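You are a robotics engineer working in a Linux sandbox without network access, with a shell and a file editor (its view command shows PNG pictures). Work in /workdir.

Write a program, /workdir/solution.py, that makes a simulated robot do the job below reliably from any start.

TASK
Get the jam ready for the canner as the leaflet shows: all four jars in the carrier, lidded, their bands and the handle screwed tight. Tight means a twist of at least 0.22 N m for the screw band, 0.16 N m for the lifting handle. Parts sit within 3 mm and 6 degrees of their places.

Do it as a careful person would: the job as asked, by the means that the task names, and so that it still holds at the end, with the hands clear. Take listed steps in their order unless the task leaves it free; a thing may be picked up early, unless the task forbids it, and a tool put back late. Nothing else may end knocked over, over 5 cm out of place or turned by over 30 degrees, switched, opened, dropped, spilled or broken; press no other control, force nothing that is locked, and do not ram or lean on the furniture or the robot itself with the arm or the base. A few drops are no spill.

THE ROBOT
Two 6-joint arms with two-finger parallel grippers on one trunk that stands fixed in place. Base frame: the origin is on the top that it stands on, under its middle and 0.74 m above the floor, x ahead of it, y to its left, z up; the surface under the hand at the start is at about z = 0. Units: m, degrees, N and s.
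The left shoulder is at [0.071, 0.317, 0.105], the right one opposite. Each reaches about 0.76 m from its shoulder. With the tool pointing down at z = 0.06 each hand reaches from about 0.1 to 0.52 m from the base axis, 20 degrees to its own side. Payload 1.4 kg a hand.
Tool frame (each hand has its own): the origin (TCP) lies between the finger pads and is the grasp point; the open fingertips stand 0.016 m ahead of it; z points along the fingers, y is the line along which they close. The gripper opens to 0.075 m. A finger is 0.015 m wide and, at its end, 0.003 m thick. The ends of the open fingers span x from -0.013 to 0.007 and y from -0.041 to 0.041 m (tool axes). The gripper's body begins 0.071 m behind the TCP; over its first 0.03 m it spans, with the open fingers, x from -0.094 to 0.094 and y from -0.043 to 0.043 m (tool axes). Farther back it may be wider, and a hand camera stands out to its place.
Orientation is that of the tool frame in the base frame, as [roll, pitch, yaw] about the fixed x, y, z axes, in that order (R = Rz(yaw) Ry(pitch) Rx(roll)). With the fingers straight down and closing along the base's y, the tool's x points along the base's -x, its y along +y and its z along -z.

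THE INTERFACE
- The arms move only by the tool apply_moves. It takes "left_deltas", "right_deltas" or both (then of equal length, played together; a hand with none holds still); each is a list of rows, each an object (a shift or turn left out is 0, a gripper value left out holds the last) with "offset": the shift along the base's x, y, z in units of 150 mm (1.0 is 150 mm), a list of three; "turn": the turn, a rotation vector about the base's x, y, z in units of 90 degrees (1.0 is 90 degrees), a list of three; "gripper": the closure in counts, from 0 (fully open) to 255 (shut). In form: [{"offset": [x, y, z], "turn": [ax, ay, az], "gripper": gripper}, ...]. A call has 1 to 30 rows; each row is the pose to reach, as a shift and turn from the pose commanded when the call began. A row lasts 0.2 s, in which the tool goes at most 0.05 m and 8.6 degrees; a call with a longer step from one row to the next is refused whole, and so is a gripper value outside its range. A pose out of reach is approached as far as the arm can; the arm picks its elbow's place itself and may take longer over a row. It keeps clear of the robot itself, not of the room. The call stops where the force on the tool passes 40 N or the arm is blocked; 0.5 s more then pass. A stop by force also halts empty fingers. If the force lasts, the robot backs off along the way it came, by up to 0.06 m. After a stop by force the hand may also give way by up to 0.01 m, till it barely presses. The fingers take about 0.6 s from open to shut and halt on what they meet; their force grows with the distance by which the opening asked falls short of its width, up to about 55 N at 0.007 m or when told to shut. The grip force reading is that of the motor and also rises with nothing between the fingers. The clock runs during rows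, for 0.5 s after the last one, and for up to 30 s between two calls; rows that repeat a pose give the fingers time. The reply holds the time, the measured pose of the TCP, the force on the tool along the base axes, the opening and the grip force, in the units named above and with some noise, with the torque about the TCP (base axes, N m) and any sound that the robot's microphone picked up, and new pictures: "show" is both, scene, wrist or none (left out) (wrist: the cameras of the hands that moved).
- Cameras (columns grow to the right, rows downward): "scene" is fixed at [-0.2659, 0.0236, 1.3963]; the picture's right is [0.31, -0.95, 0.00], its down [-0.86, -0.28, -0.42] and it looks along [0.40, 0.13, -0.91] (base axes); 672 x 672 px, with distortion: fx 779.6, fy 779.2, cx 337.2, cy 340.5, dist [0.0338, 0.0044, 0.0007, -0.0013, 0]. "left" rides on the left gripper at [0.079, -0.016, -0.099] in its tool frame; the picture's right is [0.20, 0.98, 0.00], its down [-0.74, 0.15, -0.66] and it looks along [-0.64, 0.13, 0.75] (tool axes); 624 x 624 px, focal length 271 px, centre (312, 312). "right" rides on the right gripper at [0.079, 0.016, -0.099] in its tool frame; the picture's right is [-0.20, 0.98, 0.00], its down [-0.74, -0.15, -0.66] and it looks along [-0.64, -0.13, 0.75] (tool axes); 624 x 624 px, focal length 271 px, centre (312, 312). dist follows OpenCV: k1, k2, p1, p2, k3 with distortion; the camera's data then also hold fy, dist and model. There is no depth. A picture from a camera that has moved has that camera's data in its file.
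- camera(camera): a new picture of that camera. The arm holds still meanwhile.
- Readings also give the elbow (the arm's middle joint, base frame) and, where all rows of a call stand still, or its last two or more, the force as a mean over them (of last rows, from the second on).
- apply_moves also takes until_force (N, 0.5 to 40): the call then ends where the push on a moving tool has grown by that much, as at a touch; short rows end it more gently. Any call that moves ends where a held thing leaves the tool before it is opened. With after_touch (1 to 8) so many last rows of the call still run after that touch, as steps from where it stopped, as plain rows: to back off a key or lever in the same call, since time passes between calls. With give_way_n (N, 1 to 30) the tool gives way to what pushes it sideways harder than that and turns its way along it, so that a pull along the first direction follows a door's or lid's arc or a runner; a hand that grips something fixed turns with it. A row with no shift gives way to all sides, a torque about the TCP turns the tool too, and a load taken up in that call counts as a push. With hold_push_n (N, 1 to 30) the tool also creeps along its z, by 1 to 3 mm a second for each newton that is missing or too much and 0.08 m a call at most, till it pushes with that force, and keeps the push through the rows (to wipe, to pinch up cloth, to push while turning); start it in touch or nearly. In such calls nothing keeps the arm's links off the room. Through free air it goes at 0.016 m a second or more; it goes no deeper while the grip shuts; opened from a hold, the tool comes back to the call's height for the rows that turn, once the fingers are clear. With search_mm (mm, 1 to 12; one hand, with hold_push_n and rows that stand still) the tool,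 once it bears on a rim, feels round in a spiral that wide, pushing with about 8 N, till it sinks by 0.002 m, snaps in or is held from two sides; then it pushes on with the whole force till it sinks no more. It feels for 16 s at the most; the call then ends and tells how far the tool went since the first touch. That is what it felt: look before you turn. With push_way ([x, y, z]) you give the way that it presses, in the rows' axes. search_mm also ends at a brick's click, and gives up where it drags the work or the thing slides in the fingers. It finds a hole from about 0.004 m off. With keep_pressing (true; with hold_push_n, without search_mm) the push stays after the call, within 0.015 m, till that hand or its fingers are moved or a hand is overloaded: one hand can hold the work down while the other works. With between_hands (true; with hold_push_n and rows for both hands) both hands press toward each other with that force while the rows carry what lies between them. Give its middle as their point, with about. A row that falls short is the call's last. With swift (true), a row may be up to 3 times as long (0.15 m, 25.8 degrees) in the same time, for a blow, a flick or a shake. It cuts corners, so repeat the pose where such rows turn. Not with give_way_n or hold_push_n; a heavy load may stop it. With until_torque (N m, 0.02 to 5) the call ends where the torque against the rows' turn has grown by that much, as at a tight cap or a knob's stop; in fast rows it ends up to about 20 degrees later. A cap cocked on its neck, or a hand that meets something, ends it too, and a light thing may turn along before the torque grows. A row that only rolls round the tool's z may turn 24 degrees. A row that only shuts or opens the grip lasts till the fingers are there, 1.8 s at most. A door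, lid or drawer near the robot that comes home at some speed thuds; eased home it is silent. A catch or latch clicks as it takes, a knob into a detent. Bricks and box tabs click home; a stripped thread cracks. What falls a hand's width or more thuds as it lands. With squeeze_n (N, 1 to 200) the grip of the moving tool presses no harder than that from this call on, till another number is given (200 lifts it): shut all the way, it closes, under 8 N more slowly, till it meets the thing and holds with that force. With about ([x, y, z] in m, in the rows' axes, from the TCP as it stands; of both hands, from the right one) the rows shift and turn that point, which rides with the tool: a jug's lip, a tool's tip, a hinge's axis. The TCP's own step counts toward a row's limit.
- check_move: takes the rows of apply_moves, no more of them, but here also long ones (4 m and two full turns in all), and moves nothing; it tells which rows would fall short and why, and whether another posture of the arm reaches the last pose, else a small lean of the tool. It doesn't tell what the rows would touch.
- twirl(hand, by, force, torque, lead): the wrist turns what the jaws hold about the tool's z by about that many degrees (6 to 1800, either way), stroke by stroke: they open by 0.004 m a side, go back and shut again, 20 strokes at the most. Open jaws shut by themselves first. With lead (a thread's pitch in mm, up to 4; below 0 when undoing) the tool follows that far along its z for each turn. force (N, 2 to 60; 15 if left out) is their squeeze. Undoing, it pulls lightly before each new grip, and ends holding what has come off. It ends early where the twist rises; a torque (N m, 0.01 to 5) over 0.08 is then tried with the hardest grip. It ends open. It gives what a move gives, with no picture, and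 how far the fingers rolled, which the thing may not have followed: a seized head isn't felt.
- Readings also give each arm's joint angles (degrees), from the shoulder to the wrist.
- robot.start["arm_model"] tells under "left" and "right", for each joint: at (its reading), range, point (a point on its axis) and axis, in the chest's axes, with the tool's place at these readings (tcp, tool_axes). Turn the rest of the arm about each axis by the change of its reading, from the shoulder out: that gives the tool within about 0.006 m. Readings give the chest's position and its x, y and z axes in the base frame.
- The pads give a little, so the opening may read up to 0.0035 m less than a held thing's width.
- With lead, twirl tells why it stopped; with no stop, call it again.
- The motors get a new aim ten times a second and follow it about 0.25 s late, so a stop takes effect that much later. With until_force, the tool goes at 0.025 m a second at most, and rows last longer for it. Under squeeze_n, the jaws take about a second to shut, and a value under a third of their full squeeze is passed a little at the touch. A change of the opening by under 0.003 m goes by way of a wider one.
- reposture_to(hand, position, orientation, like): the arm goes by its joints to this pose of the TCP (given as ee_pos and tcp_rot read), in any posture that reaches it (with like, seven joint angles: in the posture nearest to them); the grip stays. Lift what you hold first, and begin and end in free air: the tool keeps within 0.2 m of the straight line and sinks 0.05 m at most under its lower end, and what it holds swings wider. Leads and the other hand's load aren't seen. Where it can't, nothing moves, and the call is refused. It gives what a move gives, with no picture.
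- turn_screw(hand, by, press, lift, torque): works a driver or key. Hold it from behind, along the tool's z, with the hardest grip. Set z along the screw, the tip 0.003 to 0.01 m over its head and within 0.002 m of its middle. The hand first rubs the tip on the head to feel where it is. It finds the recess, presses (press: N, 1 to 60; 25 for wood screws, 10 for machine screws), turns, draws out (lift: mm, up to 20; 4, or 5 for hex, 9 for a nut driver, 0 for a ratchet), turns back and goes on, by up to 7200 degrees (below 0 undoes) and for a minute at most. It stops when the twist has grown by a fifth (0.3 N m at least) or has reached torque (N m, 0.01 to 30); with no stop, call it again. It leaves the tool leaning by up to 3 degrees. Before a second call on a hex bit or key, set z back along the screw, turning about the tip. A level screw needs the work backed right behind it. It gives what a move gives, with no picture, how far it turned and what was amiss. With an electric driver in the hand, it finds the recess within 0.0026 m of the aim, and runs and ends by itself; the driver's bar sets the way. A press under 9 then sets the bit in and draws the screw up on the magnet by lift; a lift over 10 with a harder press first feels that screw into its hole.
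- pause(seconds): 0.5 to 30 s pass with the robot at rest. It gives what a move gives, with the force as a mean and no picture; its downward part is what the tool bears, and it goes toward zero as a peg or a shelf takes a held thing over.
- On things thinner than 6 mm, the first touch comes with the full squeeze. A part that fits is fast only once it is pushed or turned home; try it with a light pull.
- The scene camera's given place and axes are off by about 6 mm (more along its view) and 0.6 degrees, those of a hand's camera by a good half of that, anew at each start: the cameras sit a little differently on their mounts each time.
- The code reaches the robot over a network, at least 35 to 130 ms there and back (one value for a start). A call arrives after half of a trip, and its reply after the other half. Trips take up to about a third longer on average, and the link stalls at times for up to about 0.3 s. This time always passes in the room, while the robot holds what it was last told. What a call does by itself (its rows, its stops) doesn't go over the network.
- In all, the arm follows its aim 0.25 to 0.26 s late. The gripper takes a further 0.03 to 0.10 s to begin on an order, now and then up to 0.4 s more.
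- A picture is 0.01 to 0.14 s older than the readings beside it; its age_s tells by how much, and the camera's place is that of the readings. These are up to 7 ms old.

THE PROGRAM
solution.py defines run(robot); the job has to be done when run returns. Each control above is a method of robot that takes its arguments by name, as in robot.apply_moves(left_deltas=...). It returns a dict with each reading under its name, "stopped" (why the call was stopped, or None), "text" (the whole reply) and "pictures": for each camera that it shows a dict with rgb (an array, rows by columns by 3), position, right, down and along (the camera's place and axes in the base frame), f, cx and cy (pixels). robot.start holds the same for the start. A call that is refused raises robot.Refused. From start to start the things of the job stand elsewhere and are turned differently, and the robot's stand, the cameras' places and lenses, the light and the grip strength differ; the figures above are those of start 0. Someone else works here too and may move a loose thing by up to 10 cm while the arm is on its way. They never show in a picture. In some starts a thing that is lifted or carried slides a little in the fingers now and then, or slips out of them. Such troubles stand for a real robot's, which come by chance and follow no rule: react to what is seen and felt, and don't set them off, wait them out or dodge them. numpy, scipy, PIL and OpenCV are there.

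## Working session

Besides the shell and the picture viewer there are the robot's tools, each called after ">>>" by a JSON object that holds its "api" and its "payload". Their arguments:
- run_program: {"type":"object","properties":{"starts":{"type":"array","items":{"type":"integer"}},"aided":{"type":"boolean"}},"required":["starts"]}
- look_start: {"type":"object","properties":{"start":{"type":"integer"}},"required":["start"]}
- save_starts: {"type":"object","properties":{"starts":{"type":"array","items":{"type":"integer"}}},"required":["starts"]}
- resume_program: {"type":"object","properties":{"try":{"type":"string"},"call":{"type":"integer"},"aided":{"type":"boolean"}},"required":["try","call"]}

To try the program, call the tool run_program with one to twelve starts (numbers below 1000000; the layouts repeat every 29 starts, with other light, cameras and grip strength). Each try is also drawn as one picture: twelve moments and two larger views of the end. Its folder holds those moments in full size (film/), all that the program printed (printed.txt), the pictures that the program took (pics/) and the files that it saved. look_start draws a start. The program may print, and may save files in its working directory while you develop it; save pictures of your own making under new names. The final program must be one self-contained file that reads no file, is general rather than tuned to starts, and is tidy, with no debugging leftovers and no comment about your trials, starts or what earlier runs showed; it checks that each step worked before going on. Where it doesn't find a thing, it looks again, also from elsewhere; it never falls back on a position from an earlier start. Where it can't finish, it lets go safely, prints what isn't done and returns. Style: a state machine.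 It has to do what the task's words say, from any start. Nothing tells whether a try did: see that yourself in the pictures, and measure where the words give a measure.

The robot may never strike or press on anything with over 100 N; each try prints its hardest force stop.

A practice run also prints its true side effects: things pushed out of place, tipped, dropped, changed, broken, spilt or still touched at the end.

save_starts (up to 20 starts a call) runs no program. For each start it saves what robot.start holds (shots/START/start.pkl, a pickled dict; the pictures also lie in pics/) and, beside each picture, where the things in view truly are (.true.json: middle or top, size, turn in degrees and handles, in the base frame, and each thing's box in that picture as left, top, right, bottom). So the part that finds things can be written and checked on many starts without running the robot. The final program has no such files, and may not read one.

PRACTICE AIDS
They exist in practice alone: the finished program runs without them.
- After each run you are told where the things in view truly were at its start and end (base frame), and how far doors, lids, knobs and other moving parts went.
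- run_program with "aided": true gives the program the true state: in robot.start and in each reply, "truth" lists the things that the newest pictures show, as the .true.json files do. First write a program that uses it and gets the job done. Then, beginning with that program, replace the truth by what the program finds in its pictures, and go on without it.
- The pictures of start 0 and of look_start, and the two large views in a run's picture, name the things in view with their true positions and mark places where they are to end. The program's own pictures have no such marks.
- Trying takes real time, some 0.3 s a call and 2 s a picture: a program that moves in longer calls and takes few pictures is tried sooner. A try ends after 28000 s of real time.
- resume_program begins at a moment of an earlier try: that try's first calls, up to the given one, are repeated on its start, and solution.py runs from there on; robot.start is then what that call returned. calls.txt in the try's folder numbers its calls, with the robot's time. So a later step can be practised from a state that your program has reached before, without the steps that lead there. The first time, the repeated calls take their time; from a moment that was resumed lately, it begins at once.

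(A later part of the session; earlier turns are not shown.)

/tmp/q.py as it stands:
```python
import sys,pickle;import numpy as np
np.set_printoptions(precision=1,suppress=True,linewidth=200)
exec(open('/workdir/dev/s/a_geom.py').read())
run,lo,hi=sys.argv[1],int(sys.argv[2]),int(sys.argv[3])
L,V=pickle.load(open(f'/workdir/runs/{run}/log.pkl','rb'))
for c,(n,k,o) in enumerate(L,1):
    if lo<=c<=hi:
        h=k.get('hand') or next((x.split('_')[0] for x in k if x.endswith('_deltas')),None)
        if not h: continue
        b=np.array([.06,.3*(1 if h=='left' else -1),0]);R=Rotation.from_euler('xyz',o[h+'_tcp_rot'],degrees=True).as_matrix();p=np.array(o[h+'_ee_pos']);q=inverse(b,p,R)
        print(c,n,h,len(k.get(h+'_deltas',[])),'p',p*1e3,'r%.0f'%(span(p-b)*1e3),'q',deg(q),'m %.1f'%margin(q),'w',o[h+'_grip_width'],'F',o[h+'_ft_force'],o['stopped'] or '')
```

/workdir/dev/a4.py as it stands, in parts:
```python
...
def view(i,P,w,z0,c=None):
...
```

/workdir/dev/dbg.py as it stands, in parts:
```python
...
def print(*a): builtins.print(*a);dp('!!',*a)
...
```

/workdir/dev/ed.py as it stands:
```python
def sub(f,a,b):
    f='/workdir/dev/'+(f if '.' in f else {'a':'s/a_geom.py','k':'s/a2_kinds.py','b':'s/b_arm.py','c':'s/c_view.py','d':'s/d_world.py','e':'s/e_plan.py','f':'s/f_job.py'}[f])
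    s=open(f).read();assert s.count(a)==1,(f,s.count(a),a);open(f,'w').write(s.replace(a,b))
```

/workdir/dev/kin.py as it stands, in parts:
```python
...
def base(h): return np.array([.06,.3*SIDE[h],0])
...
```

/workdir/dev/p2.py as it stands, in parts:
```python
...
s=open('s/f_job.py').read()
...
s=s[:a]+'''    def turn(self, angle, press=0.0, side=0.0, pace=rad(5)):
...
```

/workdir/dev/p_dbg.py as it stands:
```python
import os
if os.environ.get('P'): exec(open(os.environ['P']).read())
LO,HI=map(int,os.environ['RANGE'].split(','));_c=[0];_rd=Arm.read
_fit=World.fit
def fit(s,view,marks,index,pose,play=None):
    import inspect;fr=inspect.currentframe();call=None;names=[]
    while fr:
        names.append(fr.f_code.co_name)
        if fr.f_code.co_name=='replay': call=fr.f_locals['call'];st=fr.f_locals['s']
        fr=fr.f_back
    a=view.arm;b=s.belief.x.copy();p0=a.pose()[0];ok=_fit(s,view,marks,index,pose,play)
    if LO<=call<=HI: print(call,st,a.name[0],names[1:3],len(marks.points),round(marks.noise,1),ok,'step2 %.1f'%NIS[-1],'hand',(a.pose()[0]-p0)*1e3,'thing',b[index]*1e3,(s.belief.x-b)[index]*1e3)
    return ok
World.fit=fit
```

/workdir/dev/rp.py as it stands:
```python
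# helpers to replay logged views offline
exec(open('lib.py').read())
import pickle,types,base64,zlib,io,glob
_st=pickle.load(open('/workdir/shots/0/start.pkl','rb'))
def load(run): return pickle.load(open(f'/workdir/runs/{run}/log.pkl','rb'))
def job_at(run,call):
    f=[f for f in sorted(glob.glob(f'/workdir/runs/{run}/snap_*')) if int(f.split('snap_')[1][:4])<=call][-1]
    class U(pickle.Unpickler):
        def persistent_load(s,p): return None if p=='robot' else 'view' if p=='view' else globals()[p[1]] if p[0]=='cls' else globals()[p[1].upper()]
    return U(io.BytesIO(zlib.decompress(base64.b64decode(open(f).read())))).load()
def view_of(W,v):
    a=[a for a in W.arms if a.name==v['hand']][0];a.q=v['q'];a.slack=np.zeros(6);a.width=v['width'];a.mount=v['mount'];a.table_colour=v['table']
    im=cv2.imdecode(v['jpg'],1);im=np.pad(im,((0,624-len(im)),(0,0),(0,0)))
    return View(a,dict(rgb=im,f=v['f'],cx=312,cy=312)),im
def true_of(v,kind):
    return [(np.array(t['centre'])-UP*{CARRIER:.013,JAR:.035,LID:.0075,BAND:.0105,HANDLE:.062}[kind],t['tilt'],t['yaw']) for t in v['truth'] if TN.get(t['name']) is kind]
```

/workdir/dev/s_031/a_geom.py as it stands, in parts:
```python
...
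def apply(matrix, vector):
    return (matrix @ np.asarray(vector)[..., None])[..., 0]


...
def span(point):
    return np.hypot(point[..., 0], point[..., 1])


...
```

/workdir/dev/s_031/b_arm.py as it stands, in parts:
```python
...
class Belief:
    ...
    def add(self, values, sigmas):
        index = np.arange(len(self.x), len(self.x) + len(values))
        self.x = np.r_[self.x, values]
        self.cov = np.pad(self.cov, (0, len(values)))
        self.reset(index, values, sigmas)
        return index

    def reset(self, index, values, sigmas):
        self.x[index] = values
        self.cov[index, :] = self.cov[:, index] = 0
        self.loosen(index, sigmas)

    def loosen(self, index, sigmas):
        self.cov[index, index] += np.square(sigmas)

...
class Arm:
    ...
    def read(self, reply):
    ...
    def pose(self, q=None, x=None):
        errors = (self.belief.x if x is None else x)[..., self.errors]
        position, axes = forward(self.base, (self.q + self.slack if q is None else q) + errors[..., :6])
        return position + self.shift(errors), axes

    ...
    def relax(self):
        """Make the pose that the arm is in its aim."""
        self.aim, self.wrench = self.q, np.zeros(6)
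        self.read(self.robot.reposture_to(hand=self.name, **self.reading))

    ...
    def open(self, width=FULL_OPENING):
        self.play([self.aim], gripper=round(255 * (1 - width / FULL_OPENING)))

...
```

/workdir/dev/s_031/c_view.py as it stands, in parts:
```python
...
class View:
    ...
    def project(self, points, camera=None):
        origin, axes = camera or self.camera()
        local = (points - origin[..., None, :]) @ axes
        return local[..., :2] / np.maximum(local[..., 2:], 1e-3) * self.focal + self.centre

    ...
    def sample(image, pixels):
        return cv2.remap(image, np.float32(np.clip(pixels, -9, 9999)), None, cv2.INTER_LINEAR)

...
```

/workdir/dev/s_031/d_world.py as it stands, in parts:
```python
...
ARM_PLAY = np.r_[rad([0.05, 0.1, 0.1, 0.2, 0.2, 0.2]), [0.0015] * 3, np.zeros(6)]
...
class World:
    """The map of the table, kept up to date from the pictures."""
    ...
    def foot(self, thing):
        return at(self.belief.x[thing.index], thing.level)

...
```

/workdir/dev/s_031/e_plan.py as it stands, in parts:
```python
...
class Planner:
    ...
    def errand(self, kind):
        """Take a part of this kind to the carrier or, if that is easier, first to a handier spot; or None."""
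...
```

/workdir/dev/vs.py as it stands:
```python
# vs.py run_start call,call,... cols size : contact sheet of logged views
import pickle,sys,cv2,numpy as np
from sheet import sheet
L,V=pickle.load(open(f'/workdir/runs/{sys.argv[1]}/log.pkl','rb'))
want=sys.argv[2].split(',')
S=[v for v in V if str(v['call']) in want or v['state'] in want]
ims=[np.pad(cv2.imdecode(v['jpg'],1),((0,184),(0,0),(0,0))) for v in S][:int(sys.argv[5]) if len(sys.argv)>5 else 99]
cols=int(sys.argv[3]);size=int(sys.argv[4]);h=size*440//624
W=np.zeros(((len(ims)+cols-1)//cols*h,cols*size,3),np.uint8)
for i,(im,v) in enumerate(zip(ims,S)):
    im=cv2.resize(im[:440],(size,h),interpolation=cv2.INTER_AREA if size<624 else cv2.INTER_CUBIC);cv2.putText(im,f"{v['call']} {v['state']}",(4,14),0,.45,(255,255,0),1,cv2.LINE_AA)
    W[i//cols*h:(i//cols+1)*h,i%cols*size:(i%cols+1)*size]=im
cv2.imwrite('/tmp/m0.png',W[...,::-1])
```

```bash
cd /workdir/dev; RANGE=157,183 MAXCALL=184 python rb.py d 031_start18 p_dbg.py 2>&1 | cut -c1-220 | head -90; python /tmp/q.py 031_start18 158 172; python vs.py 031_start18 158,160,161,162,163,164,170,172,178 3 520
```

```text
158 check l ['fit_dots', 'find_carrier'] 12 0.3 True step2 6.4 hand [-0.19 -0.25  0.42] thing [380.63 190.27 229.83] [ 0.01  0.01 -0.03]
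158 check l ['fit_standing', 'find_parts'] 43 1.3 True step2 0.1 hand [-0.    0.01 -0.  ] thing [358.87 -81.36] [-0.01  0.02]
161 approach l ['fit_standing', 'find_parts'] 45 1.3 False step2 25.0 hand [0. 0. 0.] thing [ 131.17 -193.44] [0. 0.]
161 approach l ['fit_standing', 'find_parts'] 45 1.3 True step2 25.0 hand [ 0.71  0.3  -3.32] thing [ 131.17 -193.44] [-1.87 -1.36]
161 approach l ['fit_standing', 'find_parts'] 26 3.5 True step2 1.6 hand [ 0.15  1.46 -1.08] thing [ 309.6  -290.83] [ 0.01 -0.06]
162 approach l ['fit_standing', 'find_parts'] 38 3.0 True step2 7.5 hand [ 0.21 -0.28 -1.04] thing [ 129.4  -192.16] [-1.1  -7.36]
163 approach l ['fit_standing', 'find_parts'] 48 2.4 True step2 12.1 hand [ 0.34 -1.16 -1.96] thing [ 128.3  -199.53] [1.6  6.63]
164 approach l ['fit_standing', 'find_parts'] 38 3.5 True step2 5.9 hand [-0.03  0.08  0.12] thing [ 129.9 -192.9] [-2.72 -6.66]
164 approach l ['fit_standing', 'find_parts'] 21 4.5 True step2 0.3 hand [ 0.2   0.12 -0.11] thing [ 309.58 -290.85] [-0.01  0.  ]
170 lift l ['find_held', 'replay'] 14 0.7 True step2 17.0 hand [ 0.09 -0.09  0.06] thing [ -0.31  -0.    12.87   0.   510.25   0.  ] [-1.28  0.78 -0.33  7.09 24.48  0.  ]
172 carry l ['fit_dots', 'find_carrier'] 10 0.3 False step2 25.0 hand [0. 0. 0.] thing [380.61 190.21 229.9 ] [0. 0. 0.]
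172 carry l ['fit_standing', 'find_carrier'] 30 0.7 False step2 25.0 hand [0. 0. 0.] thing [380.61 190.21] [0. 0.]
172 carry l ['fit_standing', 'find_carrier'] 30 0.7 False step2 25.0 hand [0. 0. 0.] thing [380.61 190.21] [0. 0.]
172 carry l ['find_held', 'replay'] 12 0.7 True step2 3.0 hand [-0.01 -0.01 -0.01] thing [ -1.59   0.78  12.54   7.09 534.73   0.  ] [-0.29  0.13  0.31  6.9   8.57  0.  ]
178 check l ['fit_standing', 'find_carrier'] 26 0.7 False step2 25.0 hand [0. 0. 0.] thing [380.61 190.21] [0. 0.]
178 check l ['fit_standing', 'find_carrier'] 26 0.7 False step2 25.0 hand [0. 0. 0.] thing [380.61 190.21] [0. 0.]
178 check l ['fit_standing', 'find_parts'] 48 0.7 True step2 19.7 hand [-0.43 -1.75  2.62] thing [172.64 -77.74] [0.23 0.13]
180 check l ['fit_standing', 'find_carrier'] 33 0.7 True step2 23.5 hand [-0.4   1.35  1.85] thing [380.61 190.21] [-0.17  1.39]
180 check l ['fit_dots', 'find_carrier'] 12 0.3 True step2 25.0 hand [-0.69  0.16  3.23] thing [380.44 191.6  238.63] [1.38 0.07 0.66]
182 check l ['fit_dots', 'find_carrier'] 16 0.3 True step2 11.6 hand [ 0.75  0.41 -0.63] thing [381.82 191.67 239.29] [-0.87 -0.85 -5.72]
182 check l ['fit_standing', 'find_parts'] 48 0.7 True step2 2.1 hand [-1.16 -0.64  0.23] thing [172.89 -77.69] [0.04 0.09]
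jar 4 mean [-0.7  0.2  0.1] sd [0.6 0.5 0.3] rms xy 1.05 worst [('031_start18:120', 1.8), ('031_start18:106', 1.0), ('031_start18:79', 0.3), ('031_start18:54', 0.2)]
    not found [] tilt off []
lid 3 mean [ 3.2  1.  -4.1] sd [5.9 1.  4.5] rms xy 6.84 worst [('031_start18:172', 11.7), ('031_start18:135', 1.9), ('031_start18:152', 0.6)]
    not found [] tilt off []
no carrier []
unseen []
ghosts []
check alarms [('031_start18:178', 'lid', True, True, 0), ('031_start18:180', 'lid', False, True, 0)]
fits 172 mean step^2 6.72 gated 16
errors mean [ 0.4  0.4  0.6 -1.9 -1.5 -0.4  0.8 -1.1  1.   1.4  1.  -0.2  0.3  0.2  0. ] 
 sd [0.6 0.2 0.3 0.  1.  0.3 0.3 1.1 3.2 0.4 0.4 0.4 0.  0.2 0. ]
grip [ 0.  0. -1.] [0.9 0.3 1.3]
158 apply_moves left 8 p [408.9 251.5 121.6] r352 q [ -5.7  13.   90.   65.6 -16.1 -49.8] m 22.4 w 0.0623 F [-3.0, -0.1, -0.6] 
159 apply_moves left 1 p [409.3 251.7 122. ] r353 q [ -5.6  13.   89.9  65.6 -16.1 -49.8] m 22.4 w 0.0623 F [-3.7, -0.2, -2.0] 
160 apply_moves left 22 p [300.  -76.  163.7] r446 q [-54.3  33.2  52.7  76.9 -18.7 -43.4] m 11.1 w 0.0623 F [-3.1, 3.7, -2.8] 
161 apply_moves left 17 p [ 135.9 -184.8  157.8] r491 q [-77.7  46.5  31.9  81.6 -19.6 -40. ] m 4.9 w 0.0623 F [1.0, -4.3, 1.7] 
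162 apply_moves left 12 p [ 135.2 -185.5   42.2] r491 q [-77.9  39.1  71.7  48.4 -19.2 -39.5] m 24.9 w 0.0623 F [-0.2, -0.2, 0.6] 
163 apply_moves left 5 p [ 134.  -193.1   48.2] r499 q [-78.2  40.4  68.3  50.  -19.3 -39.4] m 23.2 w 0.0623 F [-0.1, 2.5, 0.0] 
164 apply_moves left 5 p [ 138.7 -183.6   45.3] r490 q [-77.4  39.   71.2  49.4 -19.6 -40. ] m 24.6 w 0.0623 F [1.3, -4.0, 0.2] 
165 apply_moves left 7 p [ 135.4 -187.7   45.6] r493 q [-78.1  38.9  71.4  48.  -18.3 -37.1] m 24.7 w 0.0623 F [0.5, 1.6, -0.7] 
166 apply_moves left 7 p [ 134.6 -189.3   46. ] r495 q [-78.1  38.9  71.4  47.7 -18.8 -37.8] m 24.7 w 0.0623 F [-0.4, 0.7, -0.1] 
167 apply_moves left 5 p [ 133.7 -188.    28.6] r494 q [-78.2  40.5  72.5  46.5 -19.  -39.1] m 25.2 w 0.0623 F [0.1, 0.0, 1.5] 
168 apply_moves left 7 p [ 133.5 -190.6   29.5] r496 q [-78.2  40.5  72.4  45.8 -19.  -38.2] m 25.2 w 0.0623 F [0.5, -1.1, 0.6] 
169 apply_moves left 2 p [ 134.  -190.4   29.4] r496 q [-78.1  40.5  72.5  45.8 -19.  -38.3] m 25.2 w 0.0434 F [-0.8, 0.0, 0.7] 
170 apply_moves left 8 p [ 133.4 -188.2   40.8] r494 q [-78.1  40.2  70.1  49.2 -19.1 -38.4] m 24.0 w 0.0434 F [-0.3, -0.8, -2.6] 
171 apply_moves left 22 p [329.9  63.8 145.5] r359 q [-35.9   8.3  91.6  61.7 -22.2 -47.4] m 26.3 w 0.0434 F [2.2, -1.7, 0.5] 
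172 apply_moves left 20 p [318.3 234.  114.2] r267 q [ -5.8 -10.4 117.1  57.9 -25.6 -54.9] m 30.1 w 0.0434 F [1.3, -1.8, 0.9] 
```

View /tmp/m0.png

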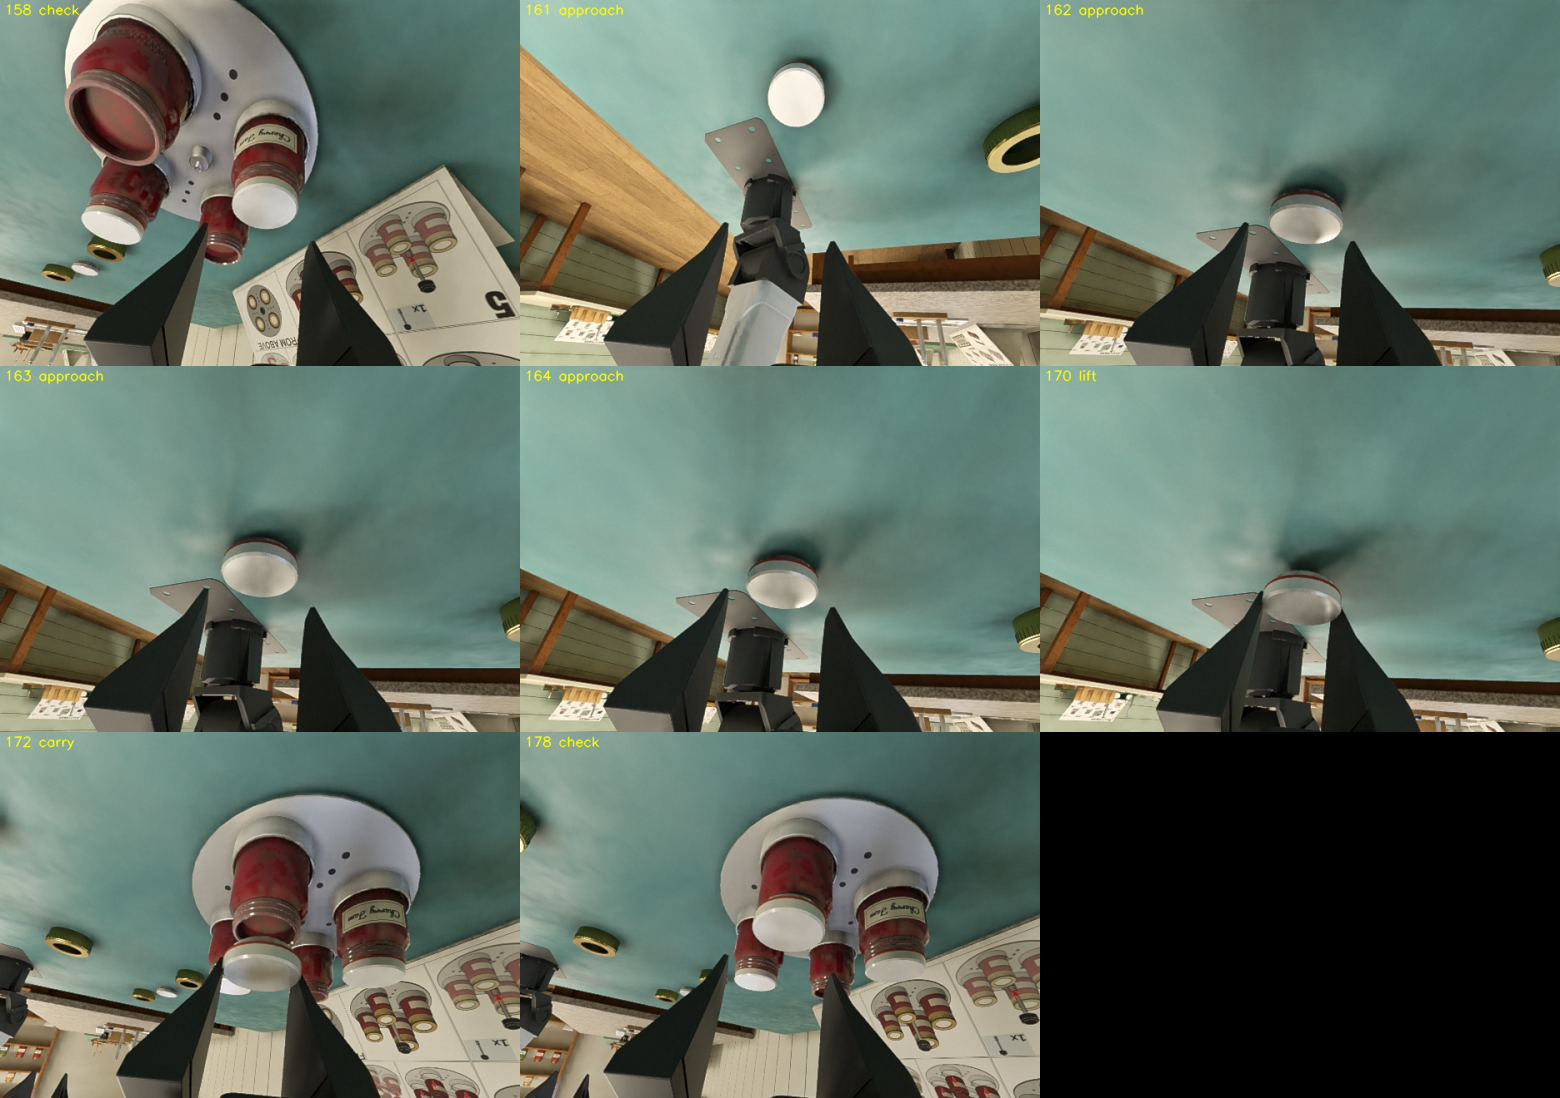

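```bash
cd /workdir/dev; cat > p_draw.py <<'EOF'
import os,inspect
LO,HI=map(int,os.environ['RANGE'].split(','));_fit=World.fit;os.makedirs('/tmp/d',exist_ok=True);_n=[0]
def fit(s,view,marks,index,pose,play=None):
    fr=inspect.currentframe();names=[]
    while fr.f_code.co_name!='replay': names.append(fr.f_code.co_name);fr=fr.f_back
    call,im,run=fr.f_locals['call'],fr.f_locals['im'],fr.f_locals['run']
    def proj():
        f,R=pose(s.belief.x[None]);R=R[0] if R.ndim==3 else R
        return view.project(f[0]+marks.points@R.T)
    P0=proj();ok=_fit(s,view,marks,index,pose,play);P1=proj()
    if LO<=call<=HI and (span(pose(s.belief.x[None])[0][0]-view.arm.pose()[0])<float(os.environ.get('NEAR',.05))):
        M=P1+(marks.offsets-(P1*marks.normals).sum(1))[:,None]*marks.normals
        c=(P1.min(0)+P1.max(0))/2;h=int(max(np.ptp(P1,axis=0).max()*.65,40));x0,y0=(c-h).astype(int);k=500/(2*h)
        big=cv2.resize(np.pad(im,((400,600),(400,400),(0,0)))[y0+400:y0+400+2*h,x0+400:x0+400+2*h],(500,500),interpolation=cv2.INTER_CUBIC)
        for P,col in((P0,(0,0,255)),(P1,(255,255,0)),(M,(255,0,255))):
            for q in P: cv2.circle(big,tuple(((q-[x0,y0]+.5)*k).astype(int)),2,col,-1)
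        cv2.putText(big,f'{run[9:]}:{call} {names[1]} {ok} n{marks.noise:.1f}',(3,14),0,.5,(255,255,0),1,cv2.LINE_AA);_n[0]+=1
        cv2.imwrite(f'/tmp/d/{run}_{call:04d}_{_n[0]:03d}.png',big[...,::-1])
    return ok
World.fit=fit
EOF
cat > draw.sh <<'EOF'
#!/bin/bash
# draw.sh run lo hi [cols]
cd /workdir/dev; rm -rf /tmp/d; RANGE=$2,$3 MAXCALL=$3 python rb.py d $1 p_draw.py >/dev/null 2>/tmp/err.txt
python - <<P
import cv2,glob,numpy as np
I=[cv2.imread(f) for f in sorted(glob.glob('/tmp/d/*.png'))][:12];c=${4:-3};I+=[I[0]*0]*(-len(I)%c)
cv2.imwrite('/tmp/m0.png',np.vstack([np.hstack(I[i:i+c]) for i in range(0,len(I),c)]))
P
EOF
chmod +x draw.sh; ./draw.sh 031_start18 161 172; tail -3 /tmp/err.txt
```

```text
(no output)
```

View /tmp/m0.png

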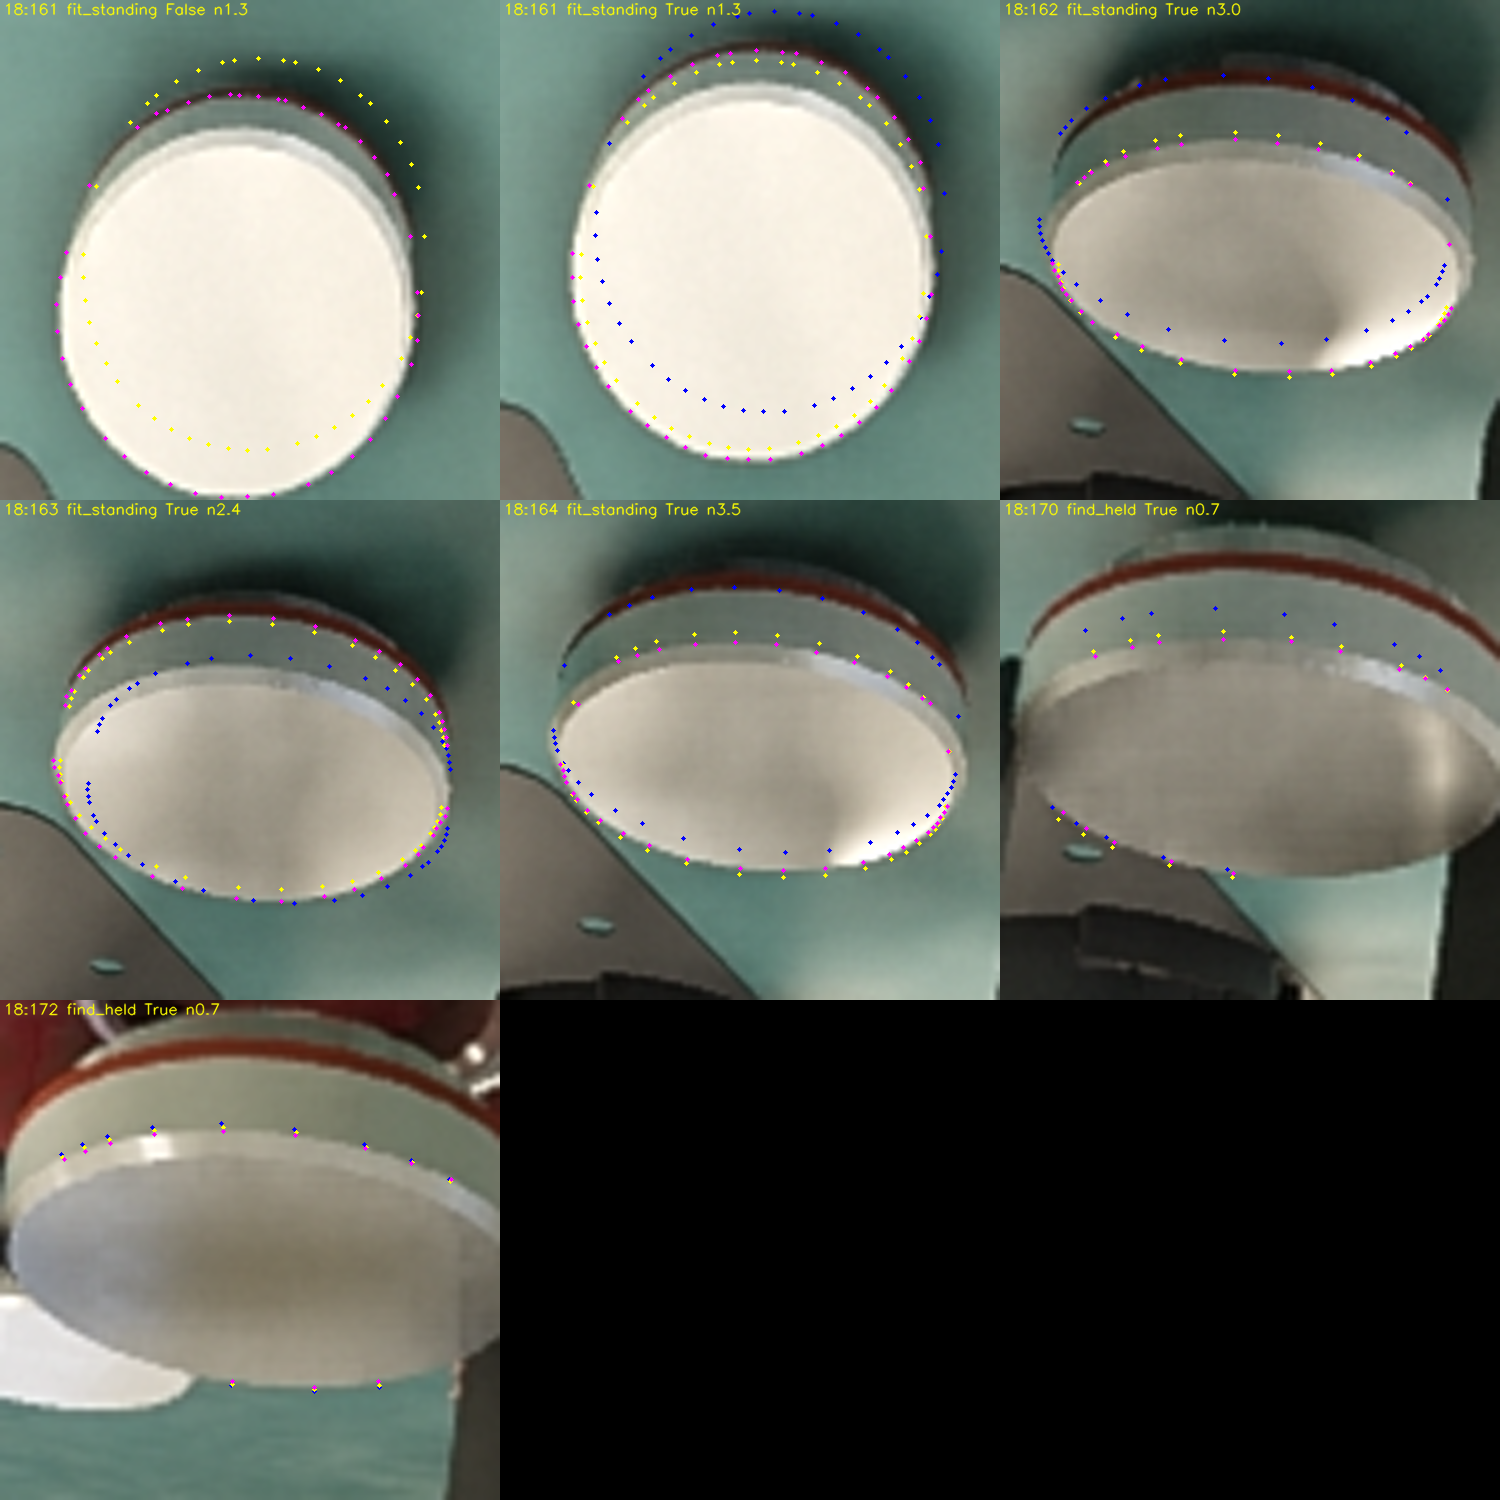

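```bash
cd /workdir/dev; cat > /tmp/lag.py <<'EOF'
import sys,pickle;import numpy as np
np.set_printoptions(precision=2,suppress=True,linewidth=200)
exec(open('/workdir/dev/s/a_geom.py').read())
run,lo,hi=sys.argv[1],int(sys.argv[2]),int(sys.argv[3])
L,V=pickle.load(open(f'/workdir/runs/{run}/log.pkl','rb'))
E=lambda r:Rotation.from_euler('xyz',r,degrees=True).as_matrix()
for c,(n,k,o) in enumerate(L,1):
    if lo<=c<=hi:
        print(c,n,k.get('hand') or [x for x in k if 'deltas' in x],*[(np.array(o[h+'_ee_pos'])*1e3,np.array(o[h+'_tcp_rot'])) for h in('left','right')],o['stopped'] or '')
EOF
python /tmp/lag.py 031_start18 180 215 | cut -c1-220; for s in 20 22; do grep -E "===|settle|!!" ../runs/031_start$s/out.txt | awk '/!!/{p=1} p' | awk '/===/{r=($0~/right/)} r||/!!/' | cut -c1-150 | head -12; done
```

```text
180 apply_moves ['left_deltas'] (array([301.1, 215.1, 183.5]), array([ 178.8,   12.8, -149.2])) (array([ 166.3, -523.9,  236.1]), array([177.7,  24.6, 113.4])) 
181 apply_moves ['left_deltas'] (array([315.3, 255.2, 178.5]), array([-179.4,   12.1,  120.8])) (array([ 166.3, -523.9,  236.1]), array([177.7,  24.6, 113.4])) 
182 apply_moves ['left_deltas'] (array([315.2, 255.2, 178.4]), array([-179.4,   12.1,  120.8])) (array([ 166.3, -523.9,  236.1]), array([177.7,  24.6, 113.4])) 
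183 apply_moves ['right_deltas'] (array([315. , 255.3, 178.3]), array([-179.4,   12.1,  120.8])) (array([ 166.3, -523.9,  236.1]), array([177.6,  24.6, 113.4])) 
184 apply_moves ['left_deltas'] (array([194. , 505.1, 231.9]), array([ 179.6,   22.2, -126.4])) (array([ 166.3, -523.9,  236.1]), array([177.6,  24.6, 113.4])) 
185 apply_moves ['left_deltas'] (array([166. , 517.6, 237.6]), array([ 179.8,   23.6, -113.8])) (array([ 166.3, -523.9,  236.1]), array([177.6,  24.6, 113.4])) 
186 apply_moves ['right_deltas'] (array([165.7, 518.2, 238.2]), array([ 179.7,   23.8, -113.8])) (array([ 338.2, -206.8,  154.3]), array([179.6,  11.6, 147. ])) 
187 apply_moves ['right_deltas'] (array([165.7, 518.3, 238.4]), array([ 179.7,   23.8, -113.8])) (array([ 342.1, -206. ,  155.7]), array([178.6,  12.4, 146.8])) 
188 apply_moves ['right_deltas'] (array([165.6, 518.4, 238.9]), array([ 179.7,   23.9, -113.7])) (array([ 344.3, -203.7,   31.5]), array([178.5,  12.4, 146.7])) 
189 apply_moves ['right_deltas'] (array([165.6, 518.5, 239.1]), array([ 179.7,   24. , -113.7])) (array([ 341.3, -202.8,   31.9]), array([179. ,  12.1, 146.5])) 
190 apply_moves ['right_deltas'] (array([165.6, 518.5, 239.2]), array([ 179.7,   24. , -113.7])) (array([ 340.7, -203.5,   16.8]), array([179.2,  12. , 146.4])) 
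191 apply_moves ['right_deltas'] (array([165.5, 518.6, 239.4]), array([ 179.7,   24. , -113.7])) (array([ 341.1, -203.5,   17. ]), array([179.2,  12.1, 145.1])) 
192 apply_moves ['right_deltas'] (array([165.5, 518.7, 239.3]), array([ 179.7,   24.1, -113.7])) (array([ 340.7, -203.6,   17. ]), array([179.1,  11.9, 145.2])) 
193 apply_moves ['right_deltas'] (array([165.5, 518.8, 239.5]), array([ 179.7,   24.1, -113.7])) (array([ 338.6, -201.6,   29.4]), array([179. ,  10.9, 145.3])) 
194 apply_moves ['right_deltas'] (array([165.9, 518.8, 239.5]), array([ 179.8,   24.1, -113.7])) (array([ 336.4, -162.4,   56.4]), array([179.2,   9.8, 152.9])) stopped in row 7 (right hand): the held thing left the tool
195 reposture_to right (array([166. , 518.7, 239.5]), array([ 179.8,   24.1, -113.7])) (array([ 335.7, -162.6,   56.1]), array([179.2,   9.8, 152.9])) 
196 apply_moves ['right_deltas'] (array([166. , 518.7, 239.5]), array([ 179.8,   24.1, -113.7])) (array([ 335.6, -162.4,   56.1]), array([179.2,   9.8, 153. ])) 
197 apply_moves ['right_deltas'] (array([166. , 518.7, 239.5]), array([ 179.8,   24.1, -113.7])) (array([ 334.2, -163.7,   85. ]), array([179. ,   9.4, 152.7])) 
198 apply_moves ['right_deltas'] (array([166. , 518.7, 239.5]), array([ 179.8,   24.1, -113.7])) (array([ 261.9, -199.7,  202.7]), array([ 177.3,   14.2, -155.8])) 
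199 apply_moves ['right_deltas'] (array([166. , 518.7, 239.5]), array([ 179.8,   24.1, -113.7])) (array([ 261.6, -199.7,  202.6]), array([ 177.3,   14.1, -155.7])) 
200 apply_moves ['right_deltas'] (array([166. , 518.7, 239.5]), array([ 179.8,   24.1, -113.7])) (array([ 338.8, -205.5,  159. ]), array([ 177.9,    7. , -162.5])) 
201 apply_moves ['right_deltas'] (array([165.9, 518.7, 239.5]), array([ 179.8,   24.1, -113.7])) (array([ 339.5, -205. ,   36. ]), array([ 177.6,    7.7, -162.5])) 
202 apply_moves ['right_deltas'] (array([165.9, 518.7, 239.5]), array([ 179.8,   24.1, -113.7])) (array([ 337.7, -205.1,   21.8]), array([ 177.6,    7.6, -162.8])) 
203 apply_moves ['right_deltas'] (array([165.9, 518.7, 239.5]), array([ 179.8,   24.1, -113.7])) (array([ 338.1, -204.5,   22. ]), array([ 177.6,    7.7, -162.9])) 
204 apply_moves ['right_deltas'] (array([165.9, 518.7, 239.5]), array([ 179.8,   24.1, -113.7])) (array([ 338.1, -204.6,   22. ]), array([ 177.6,    7.7, -162.9])) 
205 apply_moves ['right_deltas'] (array([165.9, 518.7, 239.5]), array([ 179.8,   24.1, -113.7])) (array([ 335.6, -204.7,   35.2]), array([ 177.6,    7. , -162.8])) 
206 apply_moves ['right_deltas'] (array([165.9, 518.7, 239.6]), array([ 179.8,   24.1, -113.7])) (array([273.8,  -4.5,  33.5]), array([ 177.1,    7.8, -127.2])) 
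207 apply_moves ['right_deltas'] (array([165.9, 518.7, 239.6]), array([ 179.8,   24.1, -113.7])) (array([278.5,  -7.4,  29.4]), array([ 177.6,    7.9, -127.4])) 
208 apply_moves ['right_deltas'] (array([165.9, 518.7, 239.6]), array([ 179.8,   24.1, -113.7])) (array([278.1,  -8.1,  24.8]), array([ 177.7,    7.8, -127.6])) 
209 apply_moves ['right_deltas'] (array([165.9, 518.7, 239.6]), array([ 179.8,   24.1, -113.7])) (array([278. ,  -8.2,  24.4]), array([ 177.6,    7.8, -127.8])) 
210 apply_moves ['right_deltas'] (array([165.9, 518.7, 239.6]), array([ 179.8,   24.1, -113.7])) (array([278.1,  -8.1,  24.8]), array([ 177.6,    7.8, -127.9])) 
211 apply_moves ['right_deltas'] (array([165.9, 518.7, 239.6]), array([ 179.8,   24.1, -113.7])) (array([278.4,  -8.4,  24.8]), array([ 177.8,    7.8, -128. ])) 
212 apply_moves ['right_deltas'] (array([165.9, 518.7, 239.6]), array([ 179.8,   24.1, -113.7])) (array([276.9, -10.4,  53.7]), array([ 177.5,    7.6, -128. ])) 
213 apply_moves ['left_deltas'] (array([165.9, 518.7, 239.6]), array([ 179.8,   24.1, -113.7])) (array([277.1, -10.1,  54.2]), array([ 177.5,    7.7, -128. ])) 
214 apply_moves ['right_deltas'] (array([165.9, 518.7, 239.6]), array([ 179.8,   24.1, -113.7])) (array([ 244.2, -233.2,  233.8]), array([ 177.5,   22.1, -162.9])) 
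215 apply_moves ['right_deltas'] (array([165.9, 518.7, 239.6]), array([ 179.8,   24.1, -113.7])) (array([ 165.2, -519.9,  233.2]), array([178.7,  24. , 114. ])) 
!! carry: the left arm was stopped: stopped in row 9 (left hand): the held thing left the tool; the commanded pose is now the measured one
[461 1125s] choose === band right lean 15 from [ 452.6 -355.7] r396 roll 50 to None [264.  12.] r373 roll 50 stroke None 0.0 cost 1.3
     settle [-2.1  0.5 -1. ] -> [-1.8  1.5 -4.4] [-0.8 -0.1 -0.4] 1
     settle [-2.3  1.5 -2. ] -> [-3.6  0.9 -5. ] [-1.1 -1.2 -0.2] 6
     settle [-4.6  4.9 -5.3] -> [-3.8  3.  -2.4] [-0.  -0.3 -0. ] 6
!! The jam is ready for the canner.
!! carry: the left arm was stopped: stopped in row 8 (left hand): the held thing left the tool; the commanded pose is now the measured one
[143 410s] choose === lid right lean 15 from [ 388.4 -287.5] r329 roll 50 to None [200.  60.] r386 roll 50 stroke None 0.0 cost -0.4
     settle [1.4 2.4 0.2] -> [ 0.4  1.8 -0.1] [-0.5  0.5  0.3] 1
     settle [-1.3  1.4 -0.7] -> [-0.4  0.2 -1.5] [-0.1  0.1  1. ] 5
     settle [-1.1  1.3  3.8] -> [-1.4  0.1 -1.1] [-0.8  0.2  0.5] 1
[273 715s] choose === band right lean 15 from [ 427.8 -176. ] r388 roll 50 to None [200.  60.] r386 roll 50 stroke None 0.0 cost 0.9
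     settle [-0.2  1.2  1.4] -> [-0.2  1.2  1.4] [-0.3 -0.1 -0.3] 0
     settle [-0.5  1.2  1.8] -> [-0.4  0.4 -0.4] [-0.8  0.2  1.2] 4
     settle [-0.2  1.3  2.9] -> [-0.2  1.3  2.9] [-0.4 -0.3 -0.2] 0
[413 1023s] choose === band right lean -12 from [ 163.6 -351.6] r116 roll -40 to None [216.  -4.] r335 roll 50 stroke None 0.0 cost 7.4
     settle [-0.7 -0.8 -2.2] -> [-0.7 -0.8 -2.2] [ 0.7  0.8 -0.6] 0
     settle [-1.6  0.8 -1. ] -> [-0.7  0.6 -0.4] [ 0.4  0.7 -1. ] 1
```

```bash
cd /workdir/dev; cat > /tmp/e6.py <<'EOF'
from ed import sub
sub('b','''                self.relax()
''','''                for arm in (self, self.other):
                    arm.relax(reply)
''')
sub('b','''    def relax(self):
        """Make the pose that the arm is in its aim."""
''','''    def relax(self, reply):
        """Make the pose that the arm is in its aim; a stop does away with the aims of both arms."""
        self.read(reply)
''')
sub('b','''        self.q, self.slack, self.wrench = None, np.zeros(6), np.zeros(6)
''','''        self.other, self.q, self.slack, self.wrench = None, None, np.zeros(6), np.zeros(6)
''')
sub('d','''        self.carrier = self.belief.add(np.zeros(3)''','''        self.arms[0].other, self.arms[1].other = self.arms[::-1]
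        self.carrier = self.belief.add(np.zeros(3)''')
sub('e','(arm.base[0], -arm.base[1], 0.07, 1)','(*arm.other.base[:2], 0.07, 1)')
sub('k','''    contrast: tuple         # weights of red, green and blue that set it off from what lies behind it''','''    contrast: tuple         # weights of red, green and blue that set it, or each circle, off from what lies behind''')
sub('k','''"white", (0.5, 0.2, 0),''','''"white", ((-0.25, 0.6, 0), (0.5, 0.2, 0)),''')
sub('c','''        channel = self.rgb @ np.float32(kind.contrast)
''','''        contrasts = np.broadcast_to(kind.contrast, (len(kind.rings), 3))[outermost // 96]
''')
sub('c','''            values = self.sample(channel, rays)
''','''            values = apply(self.sample(self.rgb, rays), contrasts)
''')
sub('f','''        unseen = errand.seat is not None and world.carrier_seen_in is not view and not errand.attempts
''','''        unseen = errand.seat is not None and not errand.attempts and not world.dots_seen(view)
''')
sub('f','''errand.seat is not None and world.carrier_seen_in is not view:''','''errand.seat is not None and not world.dots_seen(view):''')
sub('d','''    def fit_standing(self''','''    def dots_seen(self, view):
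        return self.carrier_seen_in is view and view.arm in self.attuned

    def fit_standing(self''')
sub('d','''            self.belief.reset(self.carrier, np.r_[foot[:2]''','''            self.belief.loosen(view.arm.errors, 3 * ARM_PLAY)
            self.belief.reset(self.carrier, np.r_[foot[:2]''')
EOF
PYTHONPATH=. python /tmp/e6.py; ./draw.sh 031_start18 161 172; RANGE=157,183 MAXCALL=184 python rb.py d 031_start18 p_dbg.py 2>&1 | cut -c1-220 | head -40;
```

```text
158 check l ['fit_dots', 'find_carrier'] 12 0.3 True step2 5.6 hand [-0.17 -0.25  0.39] thing [380.19 190.51 230.15] [ 0.    0.   -0.03]
158 check l ['fit_standing', 'find_parts'] 42 1.3 True step2 0.1 hand [-0.    0.    0.01] thing [358.29 -81.03] [ 0.03 -0.  ]
161 approach l ['fit_standing', 'find_parts'] 46 1.2 False step2 25.0 hand [0. 0. 0.] thing [ 130.43 -194.41] [0. 0.]
161 approach l ['fit_standing', 'find_parts'] 46 1.2 True step2 23.9 hand [ 0.02 -0.11 -0.72] thing [ 130.43 -194.41] [-3.08 -2.32]
161 approach l ['fit_standing', 'find_parts'] 26 3.2 True step2 13.2 hand [-0.11  0.99 -0.93] thing [ 308.34 -291.38] [ 0.15 -0.54]
162 approach l ['fit_standing', 'find_parts'] 42 4.5 True step2 8.1 hand [ 0.02 -0.15 -0.67] thing [ 127.34 -194.19] [ 0.74 -4.06]
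163 approach l ['fit_standing', 'find_parts'] 45 3.2 True step2 14.3 hand [ 0.06 -0.29 -0.83] thing [ 128.08 -198.26] [-1.87  0.81]
164 approach l ['fit_standing', 'find_parts'] 21 4.5 True step2 5.7 hand [ 0.03  0.16 -0.64] thing [ 308.44 -291.81] [ 0.05 -0.13]
170 lift l ['find_held', 'replay'] 16 0.7 False step2 25.0 hand [0. 0. 0.] thing [  4.35  -0.    14.97   0.   513.75   0.  ] [0. 0. 0. 0. 0. 0.]
170 lift l ['find_held', 'replay'] 16 0.7 True step2 5.6 hand [0.01 0.03 0.07] thing [  4.35  -0.    14.97   0.   513.75   0.  ] [  2.71  -0.04  -8.76   1.89 -49.96   0.  ]
172 carry l ['fit_dots', 'find_carrier'] 10 0.3 True step2 25.0 hand [-0.37 -0.1   4.13] thing [379.98 190.69 230.97] [0.61 0.02 1.05]
172 carry l ['find_held', 'replay'] 15 0.7 True step2 0.3 hand [-0.  0.  0.] thing [  7.06  -0.04   6.23   1.84 463.76   0.  ] [ 0.48 -0.04 -0.63 -0.79  4.29  0.  ]
178 check l ['fit_dots', 'find_carrier'] 10 0.3 True step2 0.7 hand [-0.01  0.01  0.25] thing [380.58 190.72 232.02] [ 0.07 -0.05 -0.66]
178 check l ['fit_standing', 'find_parts'] 48 0.7 True step2 1.7 hand [-1.08  0.23  0.02] thing [172.11 -77.67] [0.09 0.03]
180 check l ['fit_dots', 'find_carrier'] 12 0.3 True step2 4.1 hand [-0.47 -0.17 -0.15] thing [379.44 190.73 229.13] [ 0.32 -0.07 -0.27]
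182 check l ['fit_dots', 'find_carrier'] 16 0.3 True step2 3.6 hand [ 0.38  0.04 -0.27] thing [379.76 190.66 228.87] [-0.14 -0.2  -0.52]
182 check l ['fit_standing', 'find_parts'] 48 0.7 True step2 4.5 hand [-0.03 -0.94  0.29] thing [172.13 -77.58] [0.06 0.18]
jar 4 mean [-0.8  0.2  0.1] sd [0.6 0.5 0.4] rms xy 1.17 worst [('031_start18:120', 2.0), ('031_start18:106', 1.1), ('031_start18:79', 0.4), ('031_start18:54', 0.4)]
    not found [] tilt off []
lid 3 mean [-0.5  0.5 -0.9] sd [0.8 0.3 0.6] rms xy 1.07 worst [('031_start18:135', 1.4), ('031_start18:172', 0.9), ('031_start18:152', 0.8)]
    not found [] tilt off []
no carrier []
unseen [('031_start18:164', 'lid')]
ghosts []
check alarms [('031_start18:178', 'lid', True, True, 0), ('031_start18:180', 'lid', False, True, 0)]
fits 170 mean step^2 6.09 gated 14
errors mean [ 0.4  0.4  0.5 -1.9 -1.4 -0.4  0.5 -1.8  2.3  2.5  1.1  1.   0.3  0.1  0. ] 
 sd [0.6 0.3 0.4 0.1 1.  0.4 0.1 1.3 3.6 0.9 0.5 0.9 0.  0.3 0. ]
grip [ 1.5 -0.1 -1. ] [2.1 0.1 2.2]
```

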